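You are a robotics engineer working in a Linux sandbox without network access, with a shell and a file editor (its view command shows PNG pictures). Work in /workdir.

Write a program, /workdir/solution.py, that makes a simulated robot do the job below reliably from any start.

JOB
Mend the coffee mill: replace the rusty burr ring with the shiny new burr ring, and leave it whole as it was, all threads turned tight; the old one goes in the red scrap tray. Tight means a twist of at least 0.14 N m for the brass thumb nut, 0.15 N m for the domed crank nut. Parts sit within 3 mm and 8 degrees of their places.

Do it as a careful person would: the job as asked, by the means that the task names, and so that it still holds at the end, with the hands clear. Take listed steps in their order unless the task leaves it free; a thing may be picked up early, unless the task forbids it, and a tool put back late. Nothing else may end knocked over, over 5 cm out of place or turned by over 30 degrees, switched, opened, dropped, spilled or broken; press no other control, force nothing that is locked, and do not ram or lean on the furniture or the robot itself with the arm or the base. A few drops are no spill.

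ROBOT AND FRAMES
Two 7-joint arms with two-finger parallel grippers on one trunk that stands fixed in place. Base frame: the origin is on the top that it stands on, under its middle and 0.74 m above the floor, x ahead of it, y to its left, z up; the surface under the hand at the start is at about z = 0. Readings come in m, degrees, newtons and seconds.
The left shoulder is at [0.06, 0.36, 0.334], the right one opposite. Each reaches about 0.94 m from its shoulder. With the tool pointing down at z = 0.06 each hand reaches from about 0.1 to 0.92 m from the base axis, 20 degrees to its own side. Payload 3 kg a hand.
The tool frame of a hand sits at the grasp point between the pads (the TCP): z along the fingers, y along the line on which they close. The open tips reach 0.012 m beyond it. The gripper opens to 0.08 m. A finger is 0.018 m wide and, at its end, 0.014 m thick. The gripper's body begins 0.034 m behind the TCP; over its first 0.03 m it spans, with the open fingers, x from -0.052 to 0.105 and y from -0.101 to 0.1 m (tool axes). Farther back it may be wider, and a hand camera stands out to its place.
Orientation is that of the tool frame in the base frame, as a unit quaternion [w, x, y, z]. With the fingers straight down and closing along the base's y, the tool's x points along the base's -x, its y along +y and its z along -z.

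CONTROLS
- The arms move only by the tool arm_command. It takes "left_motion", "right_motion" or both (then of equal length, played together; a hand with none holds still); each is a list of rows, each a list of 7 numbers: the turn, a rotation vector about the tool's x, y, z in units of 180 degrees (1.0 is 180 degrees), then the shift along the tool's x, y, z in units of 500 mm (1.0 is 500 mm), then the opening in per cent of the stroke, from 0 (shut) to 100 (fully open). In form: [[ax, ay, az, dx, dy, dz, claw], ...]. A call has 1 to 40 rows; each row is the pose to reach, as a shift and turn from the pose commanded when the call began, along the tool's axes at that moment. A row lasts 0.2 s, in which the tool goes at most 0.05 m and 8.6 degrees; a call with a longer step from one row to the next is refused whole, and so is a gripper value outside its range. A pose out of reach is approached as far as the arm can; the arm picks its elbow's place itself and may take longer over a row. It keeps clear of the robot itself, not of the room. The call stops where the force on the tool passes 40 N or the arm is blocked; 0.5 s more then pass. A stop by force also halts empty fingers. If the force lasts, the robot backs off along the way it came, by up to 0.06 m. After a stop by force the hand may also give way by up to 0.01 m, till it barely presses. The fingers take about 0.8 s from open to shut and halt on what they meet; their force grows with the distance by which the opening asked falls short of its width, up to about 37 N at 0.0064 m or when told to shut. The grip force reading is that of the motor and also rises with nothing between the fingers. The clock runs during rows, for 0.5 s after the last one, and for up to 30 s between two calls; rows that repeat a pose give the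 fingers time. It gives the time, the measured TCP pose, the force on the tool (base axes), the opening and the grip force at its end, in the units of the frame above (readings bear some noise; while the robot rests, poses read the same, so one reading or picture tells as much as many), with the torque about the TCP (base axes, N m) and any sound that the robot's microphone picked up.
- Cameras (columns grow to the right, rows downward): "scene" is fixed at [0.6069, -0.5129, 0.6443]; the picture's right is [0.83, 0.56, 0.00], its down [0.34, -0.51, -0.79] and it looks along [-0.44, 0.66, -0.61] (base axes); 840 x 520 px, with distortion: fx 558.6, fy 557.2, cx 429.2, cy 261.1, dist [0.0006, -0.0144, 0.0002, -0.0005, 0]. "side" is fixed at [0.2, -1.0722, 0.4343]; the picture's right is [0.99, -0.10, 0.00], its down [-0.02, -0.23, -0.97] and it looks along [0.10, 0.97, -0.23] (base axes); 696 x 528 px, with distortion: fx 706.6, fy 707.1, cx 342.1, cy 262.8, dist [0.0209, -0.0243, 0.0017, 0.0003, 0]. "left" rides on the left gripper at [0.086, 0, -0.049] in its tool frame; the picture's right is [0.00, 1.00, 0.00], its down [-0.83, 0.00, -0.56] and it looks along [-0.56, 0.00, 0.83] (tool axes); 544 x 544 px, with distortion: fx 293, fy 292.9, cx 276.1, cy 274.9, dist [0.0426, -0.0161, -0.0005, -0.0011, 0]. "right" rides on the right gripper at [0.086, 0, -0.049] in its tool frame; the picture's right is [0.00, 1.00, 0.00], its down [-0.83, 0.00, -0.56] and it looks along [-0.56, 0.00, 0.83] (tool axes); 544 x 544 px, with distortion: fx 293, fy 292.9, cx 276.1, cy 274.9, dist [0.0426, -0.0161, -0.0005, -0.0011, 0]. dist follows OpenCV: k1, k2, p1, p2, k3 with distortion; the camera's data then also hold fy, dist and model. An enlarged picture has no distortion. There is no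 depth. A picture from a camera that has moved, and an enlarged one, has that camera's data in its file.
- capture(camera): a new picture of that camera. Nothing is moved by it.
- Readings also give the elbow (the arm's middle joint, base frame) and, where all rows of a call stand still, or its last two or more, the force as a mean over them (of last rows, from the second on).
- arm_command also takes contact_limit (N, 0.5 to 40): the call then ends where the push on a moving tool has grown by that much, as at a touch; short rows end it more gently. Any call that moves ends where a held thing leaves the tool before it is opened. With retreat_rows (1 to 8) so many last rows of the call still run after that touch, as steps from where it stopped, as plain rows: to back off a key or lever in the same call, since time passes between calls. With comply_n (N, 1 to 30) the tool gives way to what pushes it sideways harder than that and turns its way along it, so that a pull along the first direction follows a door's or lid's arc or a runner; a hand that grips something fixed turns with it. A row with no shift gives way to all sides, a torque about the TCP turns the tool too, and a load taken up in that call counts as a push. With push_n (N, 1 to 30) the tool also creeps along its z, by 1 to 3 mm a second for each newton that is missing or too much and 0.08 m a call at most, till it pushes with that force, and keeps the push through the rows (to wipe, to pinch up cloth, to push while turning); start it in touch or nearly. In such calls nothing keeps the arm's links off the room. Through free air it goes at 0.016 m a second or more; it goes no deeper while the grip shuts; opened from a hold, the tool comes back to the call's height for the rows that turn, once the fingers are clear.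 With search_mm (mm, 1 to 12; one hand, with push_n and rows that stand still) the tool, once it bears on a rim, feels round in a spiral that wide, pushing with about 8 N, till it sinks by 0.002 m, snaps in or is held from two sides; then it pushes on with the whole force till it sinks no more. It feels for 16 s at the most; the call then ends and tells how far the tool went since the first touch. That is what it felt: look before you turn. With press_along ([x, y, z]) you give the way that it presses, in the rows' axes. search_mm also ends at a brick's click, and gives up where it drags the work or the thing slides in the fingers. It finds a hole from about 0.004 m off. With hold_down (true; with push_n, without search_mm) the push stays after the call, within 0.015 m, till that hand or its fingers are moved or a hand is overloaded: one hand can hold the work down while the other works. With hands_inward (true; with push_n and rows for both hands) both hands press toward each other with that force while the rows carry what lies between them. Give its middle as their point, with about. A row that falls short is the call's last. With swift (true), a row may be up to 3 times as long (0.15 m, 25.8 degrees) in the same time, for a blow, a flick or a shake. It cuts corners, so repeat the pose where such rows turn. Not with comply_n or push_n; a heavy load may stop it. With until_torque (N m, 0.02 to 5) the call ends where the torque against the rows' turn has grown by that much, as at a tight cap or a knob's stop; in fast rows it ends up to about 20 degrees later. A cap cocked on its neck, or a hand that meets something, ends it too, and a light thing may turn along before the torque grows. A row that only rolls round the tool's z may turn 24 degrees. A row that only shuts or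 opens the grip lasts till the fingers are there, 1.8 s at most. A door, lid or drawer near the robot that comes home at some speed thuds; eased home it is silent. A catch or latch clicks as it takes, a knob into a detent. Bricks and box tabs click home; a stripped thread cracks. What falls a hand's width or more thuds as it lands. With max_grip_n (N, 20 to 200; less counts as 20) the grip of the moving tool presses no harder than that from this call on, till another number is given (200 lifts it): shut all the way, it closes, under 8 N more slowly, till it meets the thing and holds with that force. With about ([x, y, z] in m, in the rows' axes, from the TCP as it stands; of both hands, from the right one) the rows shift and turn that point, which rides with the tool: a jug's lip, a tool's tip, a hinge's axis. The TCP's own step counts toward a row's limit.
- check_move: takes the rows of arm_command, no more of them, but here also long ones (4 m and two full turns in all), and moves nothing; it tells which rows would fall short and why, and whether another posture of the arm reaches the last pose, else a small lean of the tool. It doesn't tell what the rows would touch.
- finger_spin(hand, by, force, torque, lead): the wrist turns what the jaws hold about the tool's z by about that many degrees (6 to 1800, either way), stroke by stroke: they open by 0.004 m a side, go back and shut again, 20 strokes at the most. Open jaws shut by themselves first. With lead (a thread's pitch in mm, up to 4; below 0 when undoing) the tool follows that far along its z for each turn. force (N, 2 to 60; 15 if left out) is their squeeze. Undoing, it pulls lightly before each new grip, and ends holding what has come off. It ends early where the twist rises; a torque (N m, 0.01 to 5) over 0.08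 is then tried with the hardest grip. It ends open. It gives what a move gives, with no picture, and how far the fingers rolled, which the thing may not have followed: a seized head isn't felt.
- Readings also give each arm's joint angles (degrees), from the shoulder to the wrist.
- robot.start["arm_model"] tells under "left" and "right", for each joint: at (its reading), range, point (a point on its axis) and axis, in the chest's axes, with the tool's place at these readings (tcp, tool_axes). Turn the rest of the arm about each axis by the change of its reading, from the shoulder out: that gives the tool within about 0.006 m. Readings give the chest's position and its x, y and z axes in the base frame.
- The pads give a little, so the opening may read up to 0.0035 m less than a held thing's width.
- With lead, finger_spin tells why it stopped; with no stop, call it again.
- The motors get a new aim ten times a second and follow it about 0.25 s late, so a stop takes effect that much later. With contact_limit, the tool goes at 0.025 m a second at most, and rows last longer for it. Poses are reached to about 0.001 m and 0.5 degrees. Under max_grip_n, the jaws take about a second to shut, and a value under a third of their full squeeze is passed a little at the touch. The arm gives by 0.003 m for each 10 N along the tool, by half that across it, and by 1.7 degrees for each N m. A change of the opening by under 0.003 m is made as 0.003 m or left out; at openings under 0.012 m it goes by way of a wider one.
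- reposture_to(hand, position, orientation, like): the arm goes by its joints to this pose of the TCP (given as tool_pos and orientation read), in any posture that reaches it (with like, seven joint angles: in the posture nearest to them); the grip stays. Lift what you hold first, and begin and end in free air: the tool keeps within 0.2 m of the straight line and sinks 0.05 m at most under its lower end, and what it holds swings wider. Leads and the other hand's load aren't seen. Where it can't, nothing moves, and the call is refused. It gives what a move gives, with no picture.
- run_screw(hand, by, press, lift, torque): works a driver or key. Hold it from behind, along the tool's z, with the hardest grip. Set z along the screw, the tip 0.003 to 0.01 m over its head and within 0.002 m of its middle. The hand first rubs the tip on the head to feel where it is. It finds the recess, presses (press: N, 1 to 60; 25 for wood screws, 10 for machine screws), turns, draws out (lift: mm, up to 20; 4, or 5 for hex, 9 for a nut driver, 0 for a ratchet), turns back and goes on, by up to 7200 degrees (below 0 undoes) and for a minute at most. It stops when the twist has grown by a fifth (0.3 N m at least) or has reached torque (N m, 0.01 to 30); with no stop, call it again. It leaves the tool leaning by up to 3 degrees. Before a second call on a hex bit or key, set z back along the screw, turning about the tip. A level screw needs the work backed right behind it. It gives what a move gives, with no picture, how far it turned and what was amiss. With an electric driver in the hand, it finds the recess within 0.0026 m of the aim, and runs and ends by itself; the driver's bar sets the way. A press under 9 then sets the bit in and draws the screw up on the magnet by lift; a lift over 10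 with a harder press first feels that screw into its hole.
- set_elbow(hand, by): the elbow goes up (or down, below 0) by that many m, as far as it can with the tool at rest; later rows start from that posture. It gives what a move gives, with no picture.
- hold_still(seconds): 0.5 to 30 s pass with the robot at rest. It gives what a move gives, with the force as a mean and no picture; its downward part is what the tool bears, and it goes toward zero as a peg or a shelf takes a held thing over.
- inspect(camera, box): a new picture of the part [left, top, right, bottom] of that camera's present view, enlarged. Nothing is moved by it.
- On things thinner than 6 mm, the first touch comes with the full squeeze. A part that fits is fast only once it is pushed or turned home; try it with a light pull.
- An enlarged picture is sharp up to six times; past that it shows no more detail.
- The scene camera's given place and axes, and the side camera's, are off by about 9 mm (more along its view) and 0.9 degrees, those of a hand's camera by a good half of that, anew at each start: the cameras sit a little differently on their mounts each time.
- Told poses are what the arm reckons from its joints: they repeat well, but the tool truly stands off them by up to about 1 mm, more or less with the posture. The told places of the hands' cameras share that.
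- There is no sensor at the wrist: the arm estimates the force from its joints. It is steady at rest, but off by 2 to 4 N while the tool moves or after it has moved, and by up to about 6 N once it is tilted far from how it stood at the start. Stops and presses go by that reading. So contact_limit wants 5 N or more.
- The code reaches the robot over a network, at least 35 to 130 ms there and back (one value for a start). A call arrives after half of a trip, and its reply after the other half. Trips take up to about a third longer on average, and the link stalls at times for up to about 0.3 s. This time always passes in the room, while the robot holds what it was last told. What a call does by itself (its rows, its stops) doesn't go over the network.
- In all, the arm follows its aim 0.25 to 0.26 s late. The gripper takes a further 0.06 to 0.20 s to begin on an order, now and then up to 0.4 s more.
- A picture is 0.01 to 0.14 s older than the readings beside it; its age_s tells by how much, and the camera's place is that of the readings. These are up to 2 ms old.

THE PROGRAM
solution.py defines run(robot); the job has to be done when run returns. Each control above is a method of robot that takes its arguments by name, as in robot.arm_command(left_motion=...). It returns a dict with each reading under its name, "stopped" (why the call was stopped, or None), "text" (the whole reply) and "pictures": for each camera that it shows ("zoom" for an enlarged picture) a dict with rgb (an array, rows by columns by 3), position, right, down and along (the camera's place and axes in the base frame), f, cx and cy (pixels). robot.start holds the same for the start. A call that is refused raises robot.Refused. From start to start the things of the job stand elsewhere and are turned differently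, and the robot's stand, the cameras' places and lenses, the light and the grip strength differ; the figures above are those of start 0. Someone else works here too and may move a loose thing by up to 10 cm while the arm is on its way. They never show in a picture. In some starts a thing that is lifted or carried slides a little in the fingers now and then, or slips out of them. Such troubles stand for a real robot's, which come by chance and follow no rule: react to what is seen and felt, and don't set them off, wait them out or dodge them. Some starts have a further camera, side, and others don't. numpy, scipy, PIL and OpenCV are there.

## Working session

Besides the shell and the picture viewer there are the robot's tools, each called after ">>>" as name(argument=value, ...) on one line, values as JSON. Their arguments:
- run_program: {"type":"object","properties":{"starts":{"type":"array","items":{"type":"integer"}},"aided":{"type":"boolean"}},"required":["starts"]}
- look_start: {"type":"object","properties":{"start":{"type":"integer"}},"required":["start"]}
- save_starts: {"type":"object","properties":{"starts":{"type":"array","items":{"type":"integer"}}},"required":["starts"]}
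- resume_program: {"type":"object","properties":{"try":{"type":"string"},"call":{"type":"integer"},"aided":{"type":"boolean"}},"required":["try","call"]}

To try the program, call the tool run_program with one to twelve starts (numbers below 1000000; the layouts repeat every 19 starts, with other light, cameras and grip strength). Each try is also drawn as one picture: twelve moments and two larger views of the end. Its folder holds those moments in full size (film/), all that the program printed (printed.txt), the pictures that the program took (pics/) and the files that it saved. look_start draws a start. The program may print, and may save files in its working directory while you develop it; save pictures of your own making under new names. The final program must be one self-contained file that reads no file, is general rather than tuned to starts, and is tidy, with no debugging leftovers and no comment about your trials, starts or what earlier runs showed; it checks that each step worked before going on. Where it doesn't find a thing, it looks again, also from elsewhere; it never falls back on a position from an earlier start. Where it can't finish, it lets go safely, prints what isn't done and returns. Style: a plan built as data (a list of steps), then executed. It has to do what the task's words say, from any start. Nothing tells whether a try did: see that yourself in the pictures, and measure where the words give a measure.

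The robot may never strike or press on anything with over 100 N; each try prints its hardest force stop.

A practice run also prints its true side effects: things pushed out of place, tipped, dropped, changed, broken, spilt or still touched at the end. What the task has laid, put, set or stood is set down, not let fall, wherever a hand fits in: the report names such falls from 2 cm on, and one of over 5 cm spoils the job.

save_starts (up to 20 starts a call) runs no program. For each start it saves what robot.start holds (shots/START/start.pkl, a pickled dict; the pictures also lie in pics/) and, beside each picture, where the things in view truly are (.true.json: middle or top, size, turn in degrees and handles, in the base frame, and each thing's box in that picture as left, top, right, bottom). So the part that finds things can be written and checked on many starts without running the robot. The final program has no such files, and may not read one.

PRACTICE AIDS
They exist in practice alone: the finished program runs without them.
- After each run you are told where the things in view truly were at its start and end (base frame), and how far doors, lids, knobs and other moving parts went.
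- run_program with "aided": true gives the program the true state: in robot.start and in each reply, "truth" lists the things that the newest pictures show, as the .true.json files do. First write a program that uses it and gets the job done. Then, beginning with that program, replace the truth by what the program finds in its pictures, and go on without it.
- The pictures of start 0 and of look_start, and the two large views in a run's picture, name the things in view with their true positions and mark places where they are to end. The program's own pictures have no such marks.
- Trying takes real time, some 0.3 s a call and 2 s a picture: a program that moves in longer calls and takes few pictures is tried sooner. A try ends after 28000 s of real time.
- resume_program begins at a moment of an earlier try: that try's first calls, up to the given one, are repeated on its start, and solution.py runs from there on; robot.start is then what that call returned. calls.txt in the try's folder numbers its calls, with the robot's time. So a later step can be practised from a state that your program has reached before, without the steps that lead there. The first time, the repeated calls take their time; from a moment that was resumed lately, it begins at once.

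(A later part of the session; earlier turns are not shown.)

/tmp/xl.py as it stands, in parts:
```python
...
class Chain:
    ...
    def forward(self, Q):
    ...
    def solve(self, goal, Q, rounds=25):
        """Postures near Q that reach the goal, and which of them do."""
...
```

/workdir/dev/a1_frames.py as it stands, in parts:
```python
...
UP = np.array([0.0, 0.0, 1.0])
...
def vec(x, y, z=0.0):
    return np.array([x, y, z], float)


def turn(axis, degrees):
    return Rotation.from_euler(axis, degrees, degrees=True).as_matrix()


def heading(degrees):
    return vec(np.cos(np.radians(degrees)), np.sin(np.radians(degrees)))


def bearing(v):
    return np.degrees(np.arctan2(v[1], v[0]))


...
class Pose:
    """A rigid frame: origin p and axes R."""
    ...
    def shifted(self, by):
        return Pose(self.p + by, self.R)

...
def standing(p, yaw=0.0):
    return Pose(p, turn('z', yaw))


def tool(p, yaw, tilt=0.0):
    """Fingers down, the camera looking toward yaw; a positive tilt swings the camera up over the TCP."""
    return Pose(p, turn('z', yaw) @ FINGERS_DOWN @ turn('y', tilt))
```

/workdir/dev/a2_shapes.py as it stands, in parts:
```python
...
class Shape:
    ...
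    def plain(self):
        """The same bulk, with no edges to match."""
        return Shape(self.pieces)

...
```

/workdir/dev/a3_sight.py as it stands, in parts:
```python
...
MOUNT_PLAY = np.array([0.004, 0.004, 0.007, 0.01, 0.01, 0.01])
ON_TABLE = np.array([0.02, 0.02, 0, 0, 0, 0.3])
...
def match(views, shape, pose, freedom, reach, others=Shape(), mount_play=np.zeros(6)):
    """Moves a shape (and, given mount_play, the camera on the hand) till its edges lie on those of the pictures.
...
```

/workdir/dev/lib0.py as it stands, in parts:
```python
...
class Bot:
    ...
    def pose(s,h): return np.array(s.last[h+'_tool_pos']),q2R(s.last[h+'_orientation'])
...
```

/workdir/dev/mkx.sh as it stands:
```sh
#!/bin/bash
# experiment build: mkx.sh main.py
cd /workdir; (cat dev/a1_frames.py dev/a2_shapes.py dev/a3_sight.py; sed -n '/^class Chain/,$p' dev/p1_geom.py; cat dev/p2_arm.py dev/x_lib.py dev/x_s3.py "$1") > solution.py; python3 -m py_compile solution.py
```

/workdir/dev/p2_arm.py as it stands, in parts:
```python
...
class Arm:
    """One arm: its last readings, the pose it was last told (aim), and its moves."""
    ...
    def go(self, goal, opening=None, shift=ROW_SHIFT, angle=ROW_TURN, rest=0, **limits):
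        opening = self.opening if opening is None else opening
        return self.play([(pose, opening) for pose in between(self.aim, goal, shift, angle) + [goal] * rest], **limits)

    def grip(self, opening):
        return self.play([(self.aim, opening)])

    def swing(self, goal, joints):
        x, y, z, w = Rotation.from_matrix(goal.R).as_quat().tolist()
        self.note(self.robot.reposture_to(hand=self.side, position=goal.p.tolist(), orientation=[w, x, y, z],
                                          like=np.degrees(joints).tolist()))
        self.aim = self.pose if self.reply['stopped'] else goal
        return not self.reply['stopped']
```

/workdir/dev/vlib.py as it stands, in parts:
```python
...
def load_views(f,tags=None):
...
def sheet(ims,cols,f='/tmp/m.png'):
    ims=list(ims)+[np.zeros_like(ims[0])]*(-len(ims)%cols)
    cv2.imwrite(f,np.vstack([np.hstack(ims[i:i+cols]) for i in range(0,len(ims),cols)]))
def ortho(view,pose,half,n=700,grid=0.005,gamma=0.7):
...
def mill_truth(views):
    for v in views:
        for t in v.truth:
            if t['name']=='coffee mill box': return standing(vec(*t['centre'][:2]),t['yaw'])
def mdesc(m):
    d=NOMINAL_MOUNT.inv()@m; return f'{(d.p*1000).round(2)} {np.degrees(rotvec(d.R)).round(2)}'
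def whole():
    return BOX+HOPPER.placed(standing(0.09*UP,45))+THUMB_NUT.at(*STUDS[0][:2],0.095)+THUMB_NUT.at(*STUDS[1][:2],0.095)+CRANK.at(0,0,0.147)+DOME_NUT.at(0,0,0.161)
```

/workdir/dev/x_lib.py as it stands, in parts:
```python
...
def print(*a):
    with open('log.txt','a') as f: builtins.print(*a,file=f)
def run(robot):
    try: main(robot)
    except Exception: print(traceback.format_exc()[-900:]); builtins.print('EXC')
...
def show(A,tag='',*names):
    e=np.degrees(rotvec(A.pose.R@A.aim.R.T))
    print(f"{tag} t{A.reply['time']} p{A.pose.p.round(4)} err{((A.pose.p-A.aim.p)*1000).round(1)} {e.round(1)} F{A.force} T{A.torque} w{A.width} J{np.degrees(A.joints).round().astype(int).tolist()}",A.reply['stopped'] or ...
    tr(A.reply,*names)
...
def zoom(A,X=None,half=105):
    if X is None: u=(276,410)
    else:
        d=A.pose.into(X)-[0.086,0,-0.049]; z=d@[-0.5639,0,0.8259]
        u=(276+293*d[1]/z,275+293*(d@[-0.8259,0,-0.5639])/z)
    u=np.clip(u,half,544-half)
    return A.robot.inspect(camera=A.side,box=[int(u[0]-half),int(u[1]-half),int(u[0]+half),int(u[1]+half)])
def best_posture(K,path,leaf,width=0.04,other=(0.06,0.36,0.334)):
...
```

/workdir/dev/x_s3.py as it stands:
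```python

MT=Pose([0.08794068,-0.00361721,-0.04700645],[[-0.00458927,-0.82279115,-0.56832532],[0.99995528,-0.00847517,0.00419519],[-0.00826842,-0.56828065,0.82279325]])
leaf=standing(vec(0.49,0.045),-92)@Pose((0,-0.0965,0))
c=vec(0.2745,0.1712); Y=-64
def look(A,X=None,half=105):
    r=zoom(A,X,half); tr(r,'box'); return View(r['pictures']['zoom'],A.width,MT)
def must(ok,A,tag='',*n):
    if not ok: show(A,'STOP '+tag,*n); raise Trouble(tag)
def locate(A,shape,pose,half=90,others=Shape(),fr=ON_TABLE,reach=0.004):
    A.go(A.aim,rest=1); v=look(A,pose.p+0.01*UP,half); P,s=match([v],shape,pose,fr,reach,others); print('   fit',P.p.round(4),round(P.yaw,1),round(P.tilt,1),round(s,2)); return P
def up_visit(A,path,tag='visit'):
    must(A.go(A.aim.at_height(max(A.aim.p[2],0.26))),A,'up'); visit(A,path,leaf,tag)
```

View /tmp/m.png

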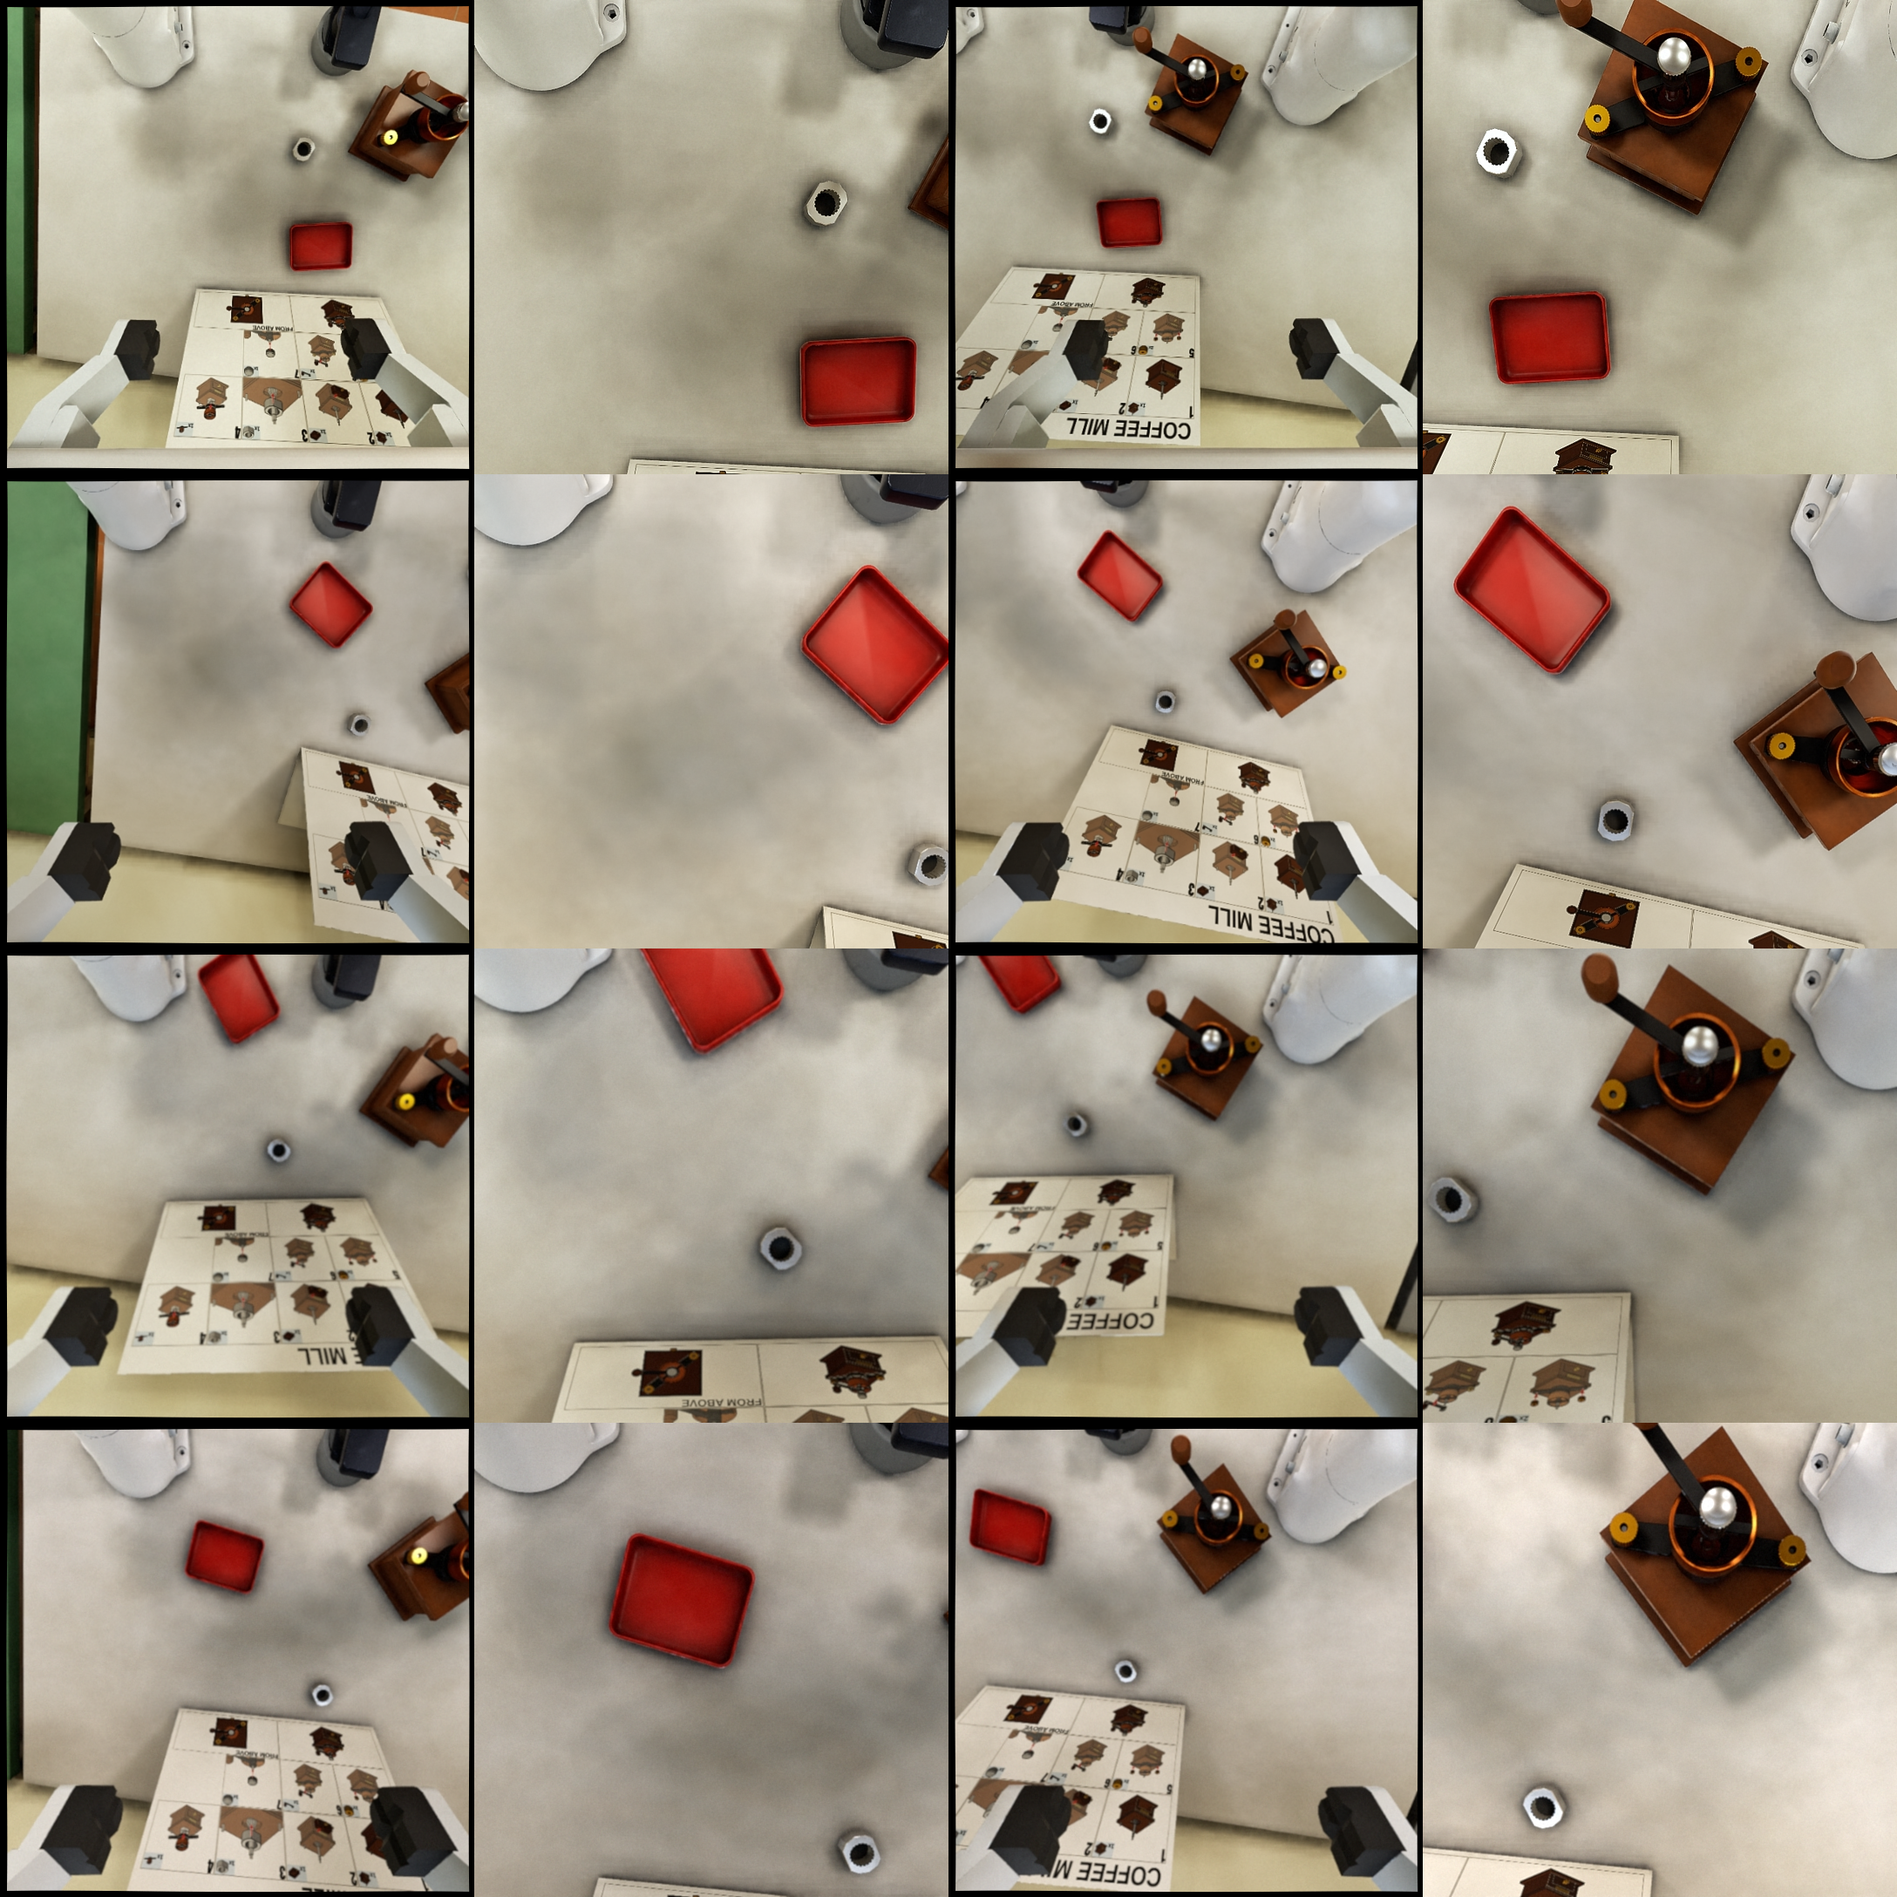

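```bash
cd /workdir; cat > /tmp/x10.py <<'E'
def main(robot):
    A=Arm(robot,'right'); L=Arm(robot,'left'); T={}; V=[]
    def seen(r):
        for x in r['truth']: T[x['name']]=x
    def keep(tag,r):
        seen(r); p=list(r['pictures'].values())[0]; V.append(dict(tag=tag,pic=p,tool=(A.pose.p,A.pose.R),width=A.width,truth=r['truth'])); pickle.dump(V,open('views.pkl','wb'))
    seen(robot.start); far=standing(vec(2,0),-90)
    l=T['leaflet']; leaf=standing(vec(*l['centre'][:2]),l['yaw'])@Pose((0,-0.0965,0))
    b=T['coffee mill box']; c=vec(*b['centre'][:2]); y=b['yaw']; az=bearing(c-A.chain.shoulder)
    j1=-np.clip(bearing(c-L.chain.shoulder)+180,100,160)
    q=np.radians([[j1,25,0,50,0,95,0]]); p,R,_,_=L.chain.forward(q); L.swing(Pose(p[0],R[0]),q[0]); show(L,'left')
    for p in [(0.33,-0.14,0.46),(0.33,0.2,0.46)]:
        g=tool(p,10,22); A.swing(g,best_posture(A.chain,[g],far)[0]); A.go(g,0.08); keep('survey',robot.inspect(camera='right',box=[0,0,544,544]))
    n=vec(*T['shiny new burr ring']['centre']); keep('ringzoom',zoom(A,n,50))
    ys=[az-30,az+40,az+110]
    path=[tool(c+0.24*UP,a) for a in ys]; r=best_posture(A.chain,path,leaf)
    try: A.swing(path[0],r[0])
    except robot.Refused as e:
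        print('refused',e); g=path[0].shifted(0.08*heading(-50)); A.swing(g,A.chain.solve(g,r[0][None])[0][0])
    for g in path:
        ok=A.go(g,rest=1); show(A,f'cal {ok}'); keep('cal',zoom(A,c+0.13*UP,170))
    A.grip(0); print('grip',A.reply['right_gripper_force'],A.width)
    pickle.dump({k:v for k,v in robot.start.items() if k!='pictures'},open('start.pkl','wb'))
E
dev/mkx.sh /tmp/x10.py; python3 - <<'E'
exec(open('dev/vlib.py').read())
V=load_views('runs/017_start12/views.pkl'); M=mill_truth(V); C=[v for v in V if v.tag=='cal']
for r in (0.012,0.004): M,s=match(C,whole(),M,ON_TABLE,r,mount_play=MOUNT_PLAY); print(s,mdesc(C[0].mount))
ims=[]
for v in V:
    if v.tag=='survey':
        v.mount=C[0].mount; l=[t for t in v.truth if t['name']=='leaflet'][0]
        P=standing(vec(*l['centre'][:2]),l['yaw'])@Pose((0,-0.0965,0),turn('x',np.degrees(np.arctan2(0.265,0.193))))@Pose((0,0.16,0))
        ims.append(ortho(v,P,0.24,960,0.02,1))
sheet(ims,2)
E
```

```text
0.5245753526687622 [ 3.27 -1.07 11.51] [-0.43  0.04  0.07]
0.5239712595939636 [ 3.49 -1.03 11.49] [-0.43 -0.05  0.2 ]Traceback (most recent call last):
  File "<stdin>", line 7, in <module>
IndexError: list index out of range
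```

View /tmp/m.png

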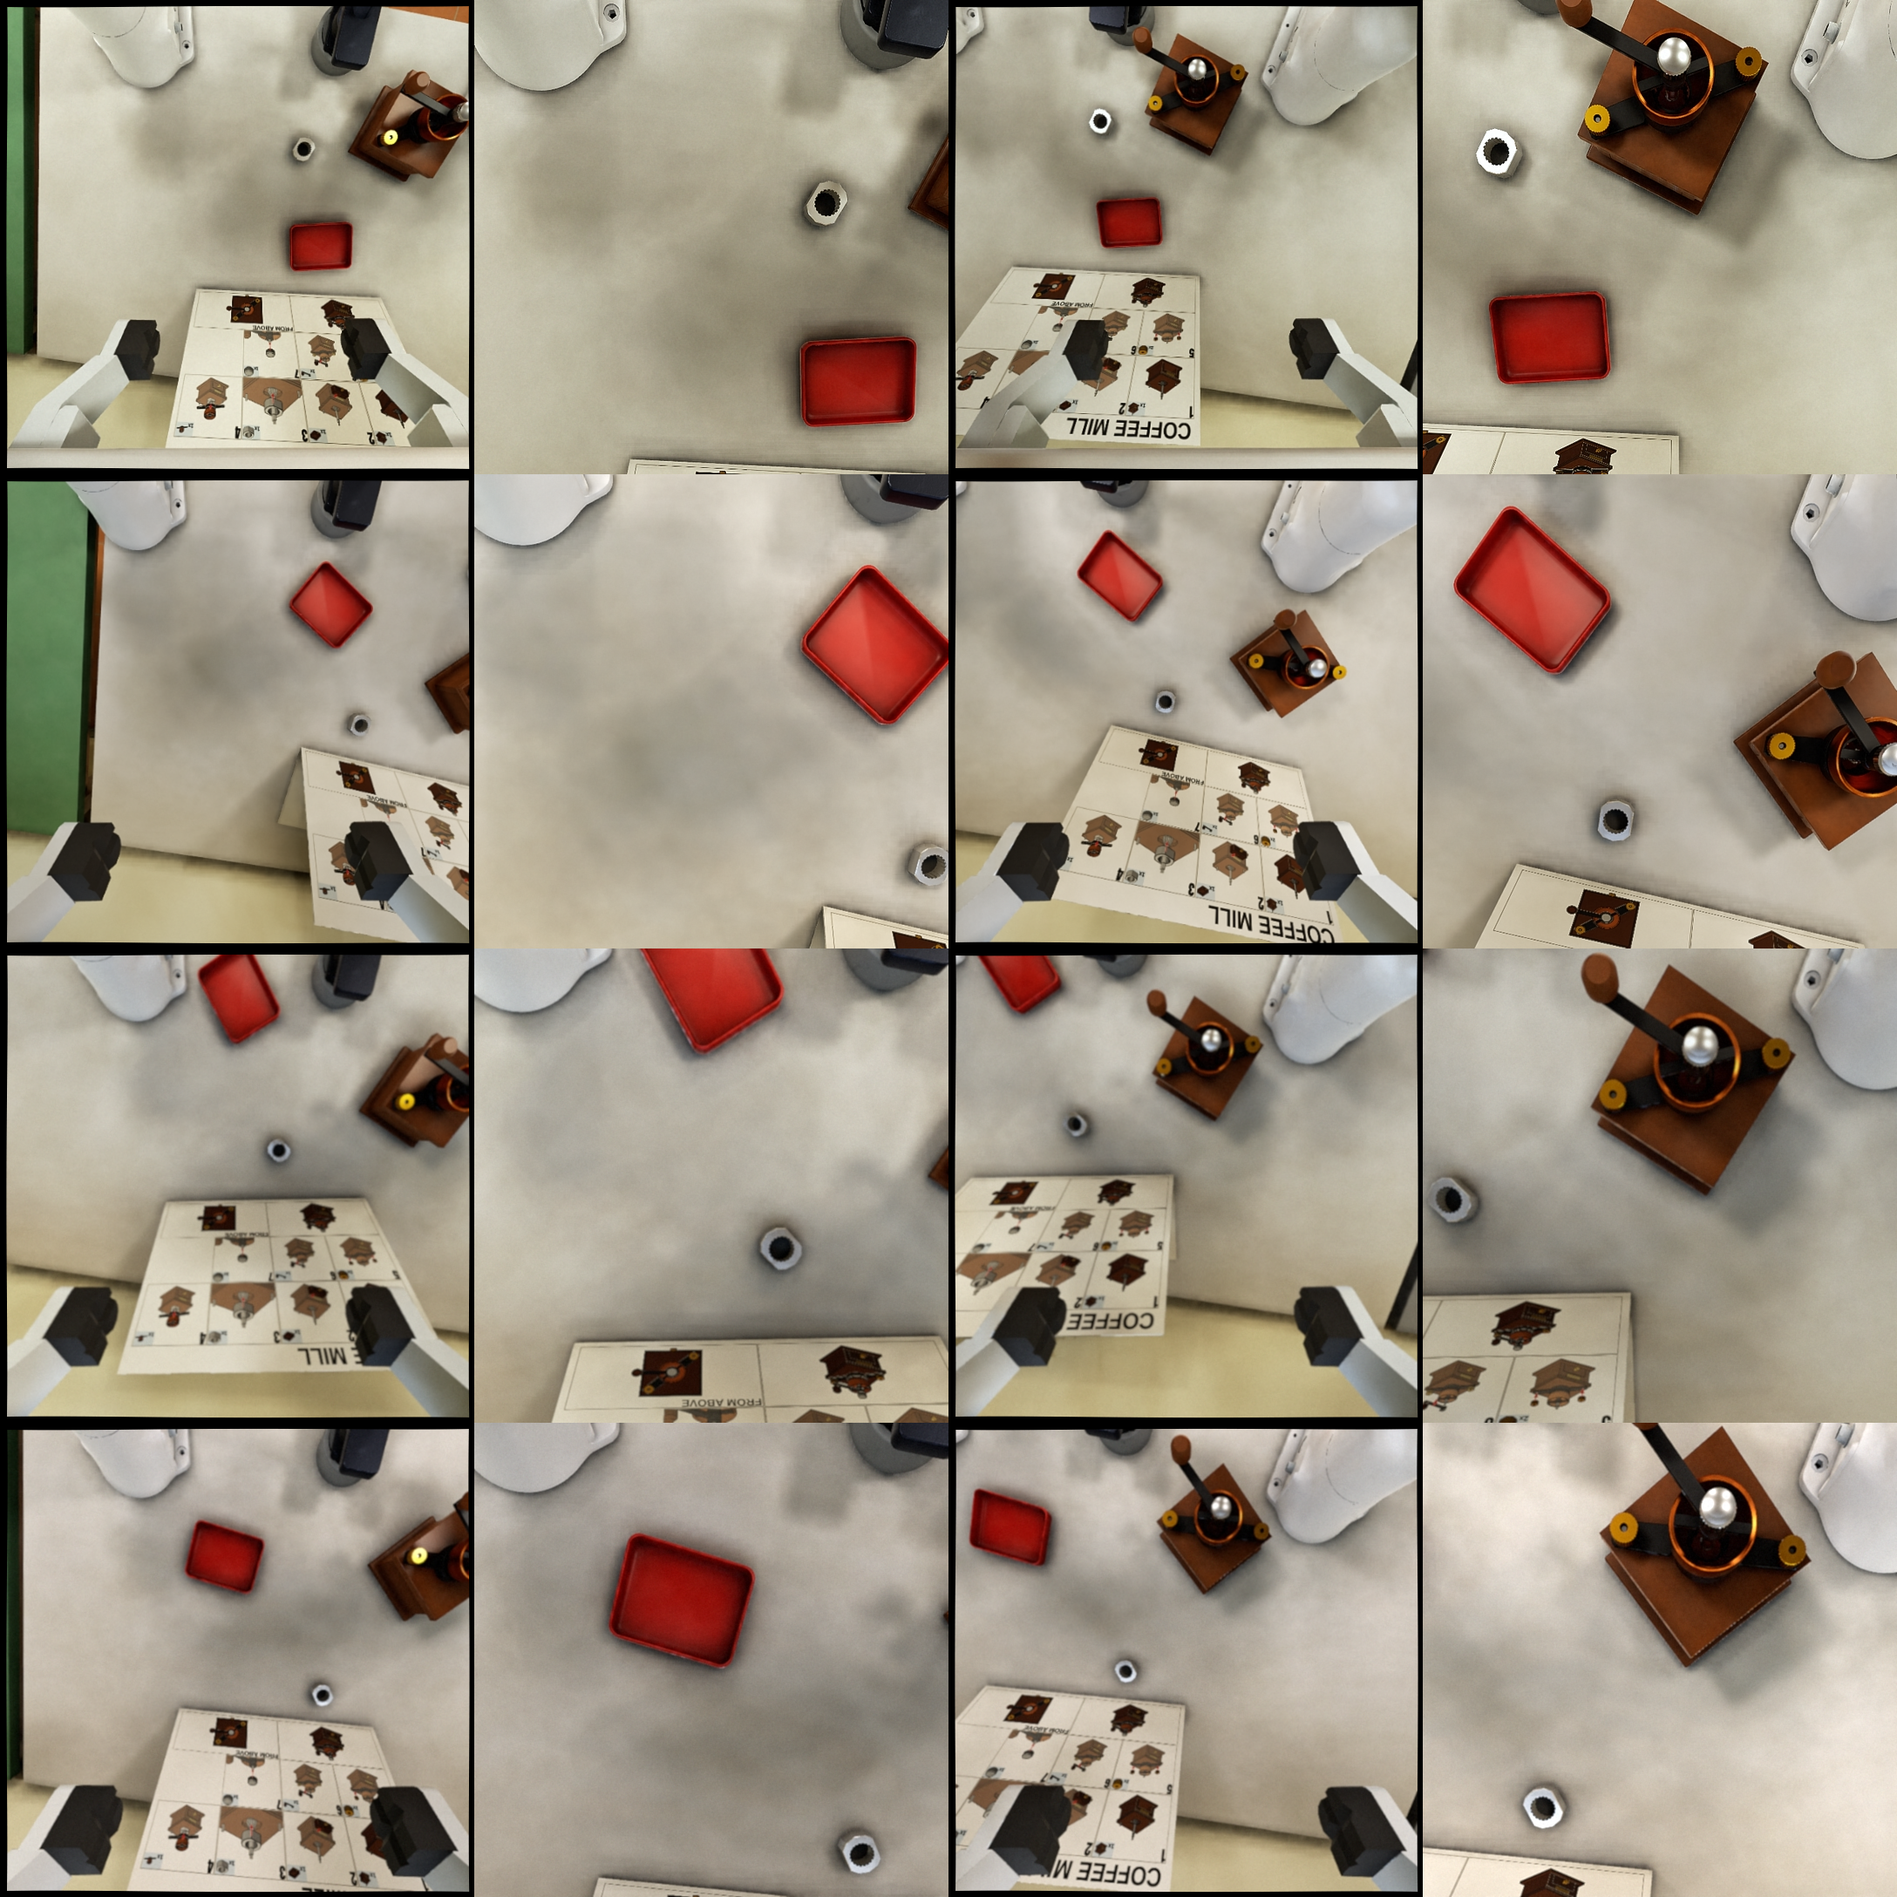

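>>> run_program(starts=[0,1,2,4,5,6,7,8,9,11], aided=true)

```text
start 0: the program ran to its end; ended at 20 s after 16 calls; force stops 0; side effects: none; picture: runs/029_start0/film.png
truly, at the start (base frame, m): coffee mill box middle [0.241, 0.198, 0.087], turned -144.0 degrees; grounds drawer middle [0.231, 0.211, 0.031], turned -144.0 degrees; shiny new burr ring middle [0.106, 0.12, 0.011], turned -4.0 degrees; copper hopper middle [0.241, 0.198, 0.118], turned -99.0 degrees; mill crank middle [0.208, 0.175, 0.166], turned -144.0 degrees; brass thumb nut middle [0.23, 0.131, 0.103], turned -144.0 degrees; brass thumb nut middle [0.252, 0.266, 0.103], turned -144.0 degrees; domed crank nut middle [0.241, 0.198, 0.171], turned -144.0 degrees; scrap top [0.283, -0.126, 0.004], turned -125.0 degrees; leaflet middle [0.587, 0.307, 0.133], turned -70.0 degrees
truly, at the end (base frame, m): coffee mill box middle [0.241, 0.198, 0.087], turned -144.0 degrees; grounds drawer middle [0.231, 0.211, 0.031], turned -144.0 degrees; shiny new burr ring middle [0.106, 0.12, 0.011], turned -4.0 degrees; copper hopper middle [0.241, 0.198, 0.118], turned -99.0 degrees; mill crank middle [0.208, 0.175, 0.166], turned -144.0 degrees; brass thumb nut middle [0.23, 0.131, 0.103], turned -144.0 degrees; brass thumb nut middle [0.252, 0.266, 0.103], turned -144.0 degrees; domed crank nut middle [0.241, 0.198, 0.171], turned -144.0 degrees; rusty burr ring middle [0.241, 0.198, 0.093], turned -144.0 degrees; scrap top [0.283, -0.126, 0.004], turned -125.0 degrees; leaflet middle [0.587, 0.307, 0.133], turned -70.0 degrees; red scrap tray middle [0.283, -0.126, 0.011], turned -125.0 degrees

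start 1: the program ran to its end; ended at 20 s after 16 calls; force stops 0; side effects: none; picture: runs/029_start1/film.png
truly, at the start (base frame, m): coffee mill box middle [0.21, 0.128, 0.087], turned -113.0 degrees; grounds drawer middle [0.195, 0.134, 0.031], turned -113.0 degrees; shiny new burr ring middle [0.19, -0.068, 0.011], turned -121.0 degrees; copper hopper middle [0.21, 0.128, 0.118], turned -68.0 degrees; mill crank middle [0.194, 0.091, 0.166], turned -113.0 degrees; brass thumb nut middle [0.235, 0.065, 0.103], turned -113.0 degrees; brass thumb nut middle [0.184, 0.191, 0.103], turned -113.0 degrees; domed crank nut middle [0.21, 0.128, 0.171], turned -113.0 degrees; scrap top [0.334, -0.085, 0.004], turned 10.0 degrees; leaflet middle [0.653, 0.033, 0.133], turned -90.0 degrees
truly, at the end (base frame, m): coffee mill box middle [0.21, 0.128, 0.087], turned -113.0 degrees; grounds drawer middle [0.195, 0.134, 0.031], turned -113.0 degrees; shiny new burr ring middle [0.19, -0.068, 0.011], turned -121.0 degrees; copper hopper middle [0.21, 0.128, 0.118], turned -68.0 degrees; mill crank middle [0.194, 0.091, 0.166], turned -113.0 degrees; brass thumb nut middle [0.235, 0.065, 0.103], turned -113.0 degrees; brass thumb nut middle [0.184, 0.191, 0.103], turned -113.0 degrees; domed crank nut middle [0.21, 0.128, 0.171], turned -113.0 degrees; rusty burr ring middle [0.21, 0.128, 0.093], turned -113.0 degrees; scrap top [0.334, -0.085, 0.004], turned 10.0 degrees; red scrap tray middle [0.334, -0.085, 0.011], turned 10.0 degrees

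start 2: the program ran to its end; ended at 22 s after 16 calls; force stops 0; side effects: none; picture: runs/029_start2/film.png
truly, at the start (base frame, m): coffee mill box middle [0.399, 0.042, 0.087], turned -89.0 degrees; grounds drawer middle [0.383, 0.042, 0.031], turned -89.0 degrees; shiny new burr ring middle [0.293, -0.081, 0.011], turned -68.0 degrees; copper hopper middle [0.399, 0.042, 0.118], turned -44.0 degrees; mill crank middle [0.4, 0.002, 0.166], turned -89.0 degrees; brass thumb nut middle [0.448, -0.005, 0.103], turned -89.0 degrees; brass thumb nut middle [0.35, 0.089, 0.103], turned -89.0 degrees; domed crank nut middle [0.399, 0.042, 0.171], turned -89.0 degrees; rusty burr ring middle [0.399, 0.042, 0.093], turned -89.0 degrees; scrap top [0.176, -0.129, 0.004], turned -72.0 degrees; leaflet middle [0.603, 0.057, 0.133], turned -86.0 degrees
truly, at the end (base frame, m): coffee mill box middle [0.399, 0.042, 0.087], turned -89.0 degrees; grounds drawer middle [0.383, 0.042, 0.031], turned -89.0 degrees; shiny new burr ring middle [0.293, -0.081, 0.011], turned -68.0 degrees; copper hopper middle [0.399, 0.042, 0.118], turned -44.0 degrees; mill crank middle [0.4, 0.002, 0.166], turned -89.0 degrees; brass thumb nut middle [0.448, -0.005, 0.103], turned -89.0 degrees; brass thumb nut middle [0.35, 0.089, 0.103], turned -89.0 degrees; domed crank nut middle [0.399, 0.042, 0.171], turned -89.0 degrees; rusty burr ring middle [0.399, 0.042, 0.093], turned -89.0 degrees; scrap top [0.176, -0.129, 0.004], turned -72.0 degrees; leaflet middle [0.603, 0.057, 0.133], turned -86.0 degrees; red scrap tray middle [0.176, -0.129, 0.011], turned -72.0 degrees

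start 4: the program ran to its end; ended at 23 s after 16 calls; force stops 0; side effects: none; picture: runs/029_start4/film.png
truly, at the start (base frame, m): coffee mill box middle [0.206, 0.02, 0.087], turned -76.0 degrees; grounds drawer middle [0.19, 0.016, 0.031], turned -76.0 degrees; shiny new burr ring middle [0.089, -0.128, 0.011], turned -68.0 degrees; copper hopper middle [0.206, 0.02, 0.118], turned -31.0 degrees; mill crank middle [0.216, -0.019, 0.166], turned -76.0 degrees; brass thumb nut middle [0.264, -0.015, 0.103], turned -76.0 degrees; brass thumb nut middle [0.148, 0.055, 0.103], turned -76.0 degrees; domed crank nut middle [0.206, 0.02, 0.171], turned -76.0 degrees; scrap top [0.331, -0.286, 0.004], turned -84.0 degrees; leaflet middle [0.554, 0.088, 0.133], turned -98.0 degrees; red scrap tray middle [0.331, -0.286, 0.011], turned -84.0 degrees
truly, at the end (base frame, m): coffee mill box middle [0.206, 0.02, 0.087], turned -76.0 degrees; grounds drawer middle [0.19, 0.016, 0.031], turned -76.0 degrees; shiny new burr ring middle [0.089, -0.128, 0.011], turned -68.0 degrees; copper hopper middle [0.206, 0.02, 0.118], turned -31.0 degrees; mill crank middle [0.216, -0.019, 0.166], turned -76.0 degrees; brass thumb nut middle [0.264, -0.015, 0.103], turned -76.0 degrees; brass thumb nut middle [0.148, 0.055, 0.103], turned -76.0 degrees; domed crank nut middle [0.206, 0.02, 0.171], turned -76.0 degrees; rusty burr ring middle [0.206, 0.02, 0.093], turned -76.0 degrees; scrap top [0.331, -0.286, 0.004], turned -84.0 degrees; leaflet middle [0.554, 0.088, 0.133], turned -98.0 degrees; red scrap tray middle [0.331, -0.286, 0.011], turned -84.0 degrees

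start 5: the program ran to its end; ended at 21 s after 16 calls; force stops 0; side effects: none; picture: runs/029_start5/film.png
truly, at the start (base frame, m): coffee mill box middle [0.13, 0.101, 0.087], turned -24.0 degrees; grounds drawer middle [0.122, 0.081, 0.031], turned -23.0 degrees; shiny new burr ring middle [0.306, 0.22, 0.011], turned -110.0 degrees; copper hopper middle [0.129, 0.102, 0.118], turned 21.0 degrees; mill crank middle [0.167, 0.087, 0.166], turned -21.0 degrees; brass thumb nut middle [0.193, 0.126, 0.103], turned -23.0 degrees; brass thumb nut middle [0.066, 0.076, 0.103], turned -23.0 degrees; domed crank nut middle [0.13, 0.101, 0.171], turned -23.0 degrees; rusty burr ring middle [0.129, 0.101, 0.093], turned -23.0 degrees; scrap top [0.32, 0.031, 0.004], turned -3.0 degrees; leaflet middle [0.6, 0.319, 0.133], turned -102.0 degrees; red scrap tray middle [0.32, 0.031, 0.011], turned -3.0 degrees
truly, at the end (base frame, m): coffee mill box middle [0.13, 0.101, 0.087], turned -24.0 degrees; grounds drawer middle [0.122, 0.081, 0.031], turned -23.0 degrees; shiny new burr ring middle [0.306, 0.22, 0.011], turned -110.0 degrees; copper hopper middle [0.129, 0.102, 0.118], turned 21.0 degrees; mill crank middle [0.167, 0.087, 0.166], turned -21.0 degrees; brass thumb nut middle [0.193, 0.126, 0.103], turned -23.0 degrees; brass thumb nut middle [0.066, 0.076, 0.103], turned -23.0 degrees; domed crank nut middle [0.13, 0.101, 0.171], turned -23.0 degrees; rusty burr ring middle [0.129, 0.101, 0.093], turned -23.0 degrees; scrap top [0.32, 0.031, 0.004], turned -3.0 degrees; red scrap tray middle [0.32, 0.031, 0.011], turned -3.0 degrees

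start 6: the program ran to its end; ended at 21 s after 16 calls; force stops 0; side effects: none; picture: runs/029_start6/film.png
truly, at the start (base frame, m): coffee mill box middle [0.272, 0.172, 0.087], turned -85.0 degrees; grounds drawer middle [0.256, 0.17, 0.031], turned -85.0 degrees; shiny new burr ring middle [0.055, 0.222, 0.011], turned -87.0 degrees; copper hopper middle [0.272, 0.172, 0.118], turned -40.0 degrees; mill crank middle [0.276, 0.131, 0.166], turned -85.0 degrees; brass thumb nut middle [0.324, 0.128, 0.103], turned -85.0 degrees; brass thumb nut middle [0.22, 0.216, 0.103], turned -85.0 degrees; domed crank nut middle [0.272, 0.172, 0.171], turned -85.0 degrees; scrap top [0.276, -0.087, 0.004], turned -102.0 degrees; leaflet middle [0.596, 0.172, 0.133], turned -93.0 degrees
truly, at the end (base frame, m): coffee mill box middle [0.272, 0.172, 0.087], turned -85.0 degrees; grounds drawer middle [0.256, 0.17, 0.031], turned -85.0 degrees; shiny new burr ring middle [0.055, 0.222, 0.011], turned -87.0 degrees; copper hopper middle [0.272, 0.172, 0.118], turned -40.0 degrees; mill crank middle [0.276, 0.131, 0.166], turned -85.0 degrees; brass thumb nut middle [0.324, 0.128, 0.103], turned -85.0 degrees; brass thumb nut middle [0.22, 0.216, 0.103], turned -85.0 degrees; domed crank nut middle [0.272, 0.172, 0.171], turned -85.0 degrees; rusty burr ring middle [0.272, 0.172, 0.093], turned -85.0 degrees; scrap top [0.276, -0.087, 0.004], turned -102.0 degrees; red scrap tray middle [0.276, -0.087, 0.011], turned -102.0 degrees; leaflet middle [0.596, 0.172, 0.133], turned -93.0 degrees

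start 7: the program ran to its end; ended at 21 s after 16 calls; force stops 0; side effects: none; picture: runs/029_start7/film.png
truly, at the start (base frame, m): coffee mill box middle [0.359, 0.208, 0.087], turned -77.0 degrees; grounds drawer middle [0.344, 0.204, 0.031], turned -77.0 degrees; shiny new burr ring middle [0.286, 0.073, 0.011], turned -162.0 degrees; copper hopper middle [0.359, 0.208, 0.118], turned -32.0 degrees; mill crank middle [0.368, 0.168, 0.166], turned -77.0 degrees; brass thumb nut middle [0.417, 0.171, 0.103], turned -77.0 degrees; brass thumb nut middle [0.302, 0.244, 0.103], turned -77.0 degrees; domed crank nut middle [0.359, 0.208, 0.171], turned -77.0 degrees; rusty burr ring middle [0.359, 0.208, 0.093], turned -77.0 degrees; scrap top [0.138, 0.01, 0.004], turned 162.0 degrees; leaflet middle [0.587, 0.208, 0.133], turned -97.0 degrees
truly, at the end (base frame, m): coffee mill box middle [0.359, 0.208, 0.087], turned -77.0 degrees; grounds drawer middle [0.344, 0.204, 0.031], turned -77.0 degrees; shiny new burr ring middle [0.286, 0.073, 0.011], turned -162.0 degrees; copper hopper middle [0.359, 0.208, 0.118], turned -32.0 degrees; mill crank middle [0.368, 0.168, 0.166], turned -77.0 degrees; brass thumb nut middle [0.417, 0.171, 0.103], turned -77.0 degrees; brass thumb nut middle [0.302, 0.244, 0.103], turned -77.0 degrees; domed crank nut middle [0.359, 0.208, 0.171], turned -77.0 degrees; rusty burr ring middle [0.359, 0.208, 0.093], turned -77.0 degrees; scrap top [0.138, 0.01, 0.004], turned 162.0 degrees; leaflet middle [0.587, 0.208, 0.133], turned -97.0 degrees; red scrap tray middle [0.138, 0.01, 0.011], turned 162.0 degrees

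start 8: the program ran to its end; ended at 21 s after 16 calls; force stops 0; side effects: none; picture: runs/029_start8/film.png
truly, at the start (base frame, m): coffee mill box middle [0.259, 0.105, 0.087], turned -108.0 degrees; grounds drawer middle [0.244, 0.11, 0.031], turned -108.0 degrees; shiny new burr ring middle [0.14, -0.045, 0.011], turned 103.0 degrees; copper hopper middle [0.259, 0.105, 0.118], turned -63.0 degrees; mill crank middle [0.247, 0.066, 0.166], turned -108.0 degrees; brass thumb nut middle [0.29, 0.044, 0.103], turned -108.0 degrees; brass thumb nut middle [0.228, 0.165, 0.103], turned -108.0 degrees; domed crank nut middle [0.259, 0.105, 0.171], turned -108.0 degrees; rusty burr ring middle [0.259, 0.105, 0.093], turned -108.0 degrees; scrap top [0.316, -0.133, 0.004], turned -50.0 degrees; leaflet middle [0.567, 0.069, 0.133], turned -83.0 degrees; red scrap tray middle [0.316, -0.133, 0.011], turned -50.0 degrees
truly, at the end (base frame, m): coffee mill box middle [0.259, 0.105, 0.087], turned -108.0 degrees; grounds drawer middle [0.244, 0.11, 0.031], turned -108.0 degrees; shiny new burr ring middle [0.14, -0.045, 0.011], turned 103.0 degrees; copper hopper middle [0.259, 0.105, 0.118], turned -63.0 degrees; mill crank middle [0.247, 0.066, 0.166], turned -108.0 degrees; brass thumb nut middle [0.29, 0.044, 0.103], turned -108.0 degrees; brass thumb nut middle [0.228, 0.165, 0.103], turned -108.0 degrees; domed crank nut middle [0.259, 0.105, 0.171], turned -108.0 degrees; rusty burr ring middle [0.259, 0.105, 0.093], turned -108.0 degrees; scrap top [0.316, -0.133, 0.004], turned -50.0 degrees; red scrap tray middle [0.316, -0.133, 0.011], turned -50.0 degrees; leaflet middle [0.567, 0.069, 0.133], turned -83.0 degrees

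start 9: the program ran to its end; ended at 20 s after 16 calls; force stops 0; side effects: none; picture: runs/029_start9/film.png
truly, at the start (base frame, m): coffee mill box middle [0.185, 0.121, 0.087], turned -42.0 degrees; grounds drawer middle [0.174, 0.109, 0.031], turned -42.0 degrees; shiny new burr ring middle [0.388, 0.109, 0.011], turned 154.0 degrees; copper hopper middle [0.185, 0.121, 0.118], turned 3.0 degrees; mill crank middle [0.214, 0.093, 0.166], turned -42.0 degrees; brass thumb nut middle [0.252, 0.124, 0.103], turned -42.0 degrees; brass thumb nut middle [0.117, 0.118, 0.103], turned -42.0 degrees; domed crank nut middle [0.185, 0.121, 0.171], turned -42.0 degrees; rusty burr ring middle [0.185, 0.121, 0.093], turned -42.0 degrees; scrap top [0.251, -0.158, 0.004], turned -53.0 degrees; leaflet middle [0.573, 0.0, 0.133], turned -83.0 degrees
truly, at the end (base frame, m): coffee mill box middle [0.185, 0.121, 0.087], turned -42.0 degrees; grounds drawer middle [0.174, 0.109, 0.031], turned -42.0 degrees; shiny new burr ring middle [0.388, 0.109, 0.011], turned 154.0 degrees; copper hopper middle [0.185, 0.121, 0.118], turned 3.0 degrees; mill crank middle [0.214, 0.093, 0.166], turned -42.0 degrees; brass thumb nut middle [0.252, 0.124, 0.103], turned -42.0 degrees; brass thumb nut middle [0.117, 0.118, 0.103], turned -42.0 degrees; domed crank nut middle [0.185, 0.121, 0.171], turned -42.0 degrees; rusty burr ring middle [0.185, 0.121, 0.093], turned -42.0 degrees; scrap top [0.251, -0.158, 0.004], turned -53.0 degrees; red scrap tray middle [0.251, -0.158, 0.011], turned -53.0 degrees; leaflet middle [0.573, 0.0, 0.133], turned -83.0 degrees

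start 11: the program ran to its end; ended at 22 s after 16 calls; force stops 0; side effects: none; picture: runs/029_start11/film.png
truly, at the start (base frame, m): coffee mill box middle [0.272, 0.345, 0.087], turned -133.0 degrees; grounds drawer middle [0.26, 0.356, 0.031], turned -133.0 degrees; shiny new burr ring middle [0.381, 0.139, 0.011], turned 0.0 degrees; copper hopper middle [0.272, 0.345, 0.118], turned -88.0 degrees; mill crank middle [0.244, 0.315, 0.166], turned -133.0 degrees; brass thumb nut middle [0.274, 0.277, 0.103], turned -133.0 degrees; brass thumb nut middle [0.269, 0.413, 0.103], turned -133.0 degrees; domed crank nut middle [0.272, 0.345, 0.171], turned -133.0 degrees; rusty burr ring middle [0.272, 0.345, 0.093], turned -133.0 degrees; scrap top [0.168, 0.023, 0.004], turned -121.0 degrees; leaflet middle [0.562, 0.236, 0.133], turned -94.0 degrees
truly, at the end (base frame, m): coffee mill box middle [0.272, 0.345, 0.087], turned -133.0 degrees; grounds drawer middle [0.26, 0.356, 0.031], turned -133.0 degrees; shiny new burr ring middle [0.381, 0.139, 0.011], turned 0.0 degrees; copper hopper middle [0.272, 0.345, 0.118], turned -88.0 degrees; mill crank middle [0.244, 0.315, 0.166], turned -133.0 degrees; brass thumb nut middle [0.274, 0.277, 0.103], turned -133.0 degrees; brass thumb nut middle [0.269, 0.413, 0.103], turned -133.0 degrees; domed crank nut middle [0.272, 0.345, 0.171], turned -133.0 degrees; rusty burr ring middle [0.272, 0.345, 0.093], turned -133.0 degrees; scrap top [0.168, 0.023, 0.004], turned -121.0 degrees; leaflet middle [0.562, 0.236, 0.133], turned -94.0 degrees; red scrap tray middle [0.168, 0.023, 0.011], turned -121.0 degrees
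```

```bash
cd /workdir; grep -h "grip\|refused\|False\|Trace\|Error" runs/029_*/log.txt | cut -c1-200; cat >> dev/vlib.py <<'E'
def truth_of(run):
    T={}
    for v in pickle.load(open(f'{run}/views.pkl','rb')):
        for t in v['truth']: T[t['name']]=t
    s=run.split('start')[1]
    for f in glob.glob(f'/workdir/shots/{s}/pics/*.true.json'):
        for t in json.load(open(f))['things']: T.setdefault(t['name'],t)
    return T
def tpose(t): return standing(vec(*(t.get('centre') or t['top'])[:2]),t['yaw'])
E
python3 - <<'E'
exec(open('dev/vlib.py').read())
ims=[]
for s in (8,):
  V=load_views(f'runs/029_start{s}/views.pkl'); T=truth_of(f'runs/029_start{s}'); M=mill_truth(V); C=[v for v in V if v.tag=='cal']
  for v in C: v.fingers=v.fingers.plain()
  for r in (0.012,0.004): M,su=match(C,whole(),M,ON_TABLE,r,mount_play=MOUNT_PLAY); print(su,mdesc(C[0].mount))
  for v in V:
    if v.tag=='survey':
        v.mount=C[0].mount
        P=tpose(T['leaflet'])@Pose((0,-0.0965,0),turn('x',np.degrees(np.arctan2(0.265,0.193))))@Pose((0,0.16,0))
        ims.append(ortho(v,P,0.24,960,0.02,1))
sheet(ims,2)
E
```

```text
grip 29.0 0.0
grip 26.3 0.0
grip 27.6 0.0
grip 26.3 0.0
grip 25.8 0.0
grip 33.8 0.0
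grip 29.9 0.0
grip 31.2 0.0
grip 29.8 0.0
grip 24.4 0.0
0.6399991512298584 [ 0.39  0.23 -7.1 ] [ 0.59  0.01 -0.01]
0.6458314657211304 [ 0.37  0.28 -7.11] [ 0.59  0.02 -0.01]
```

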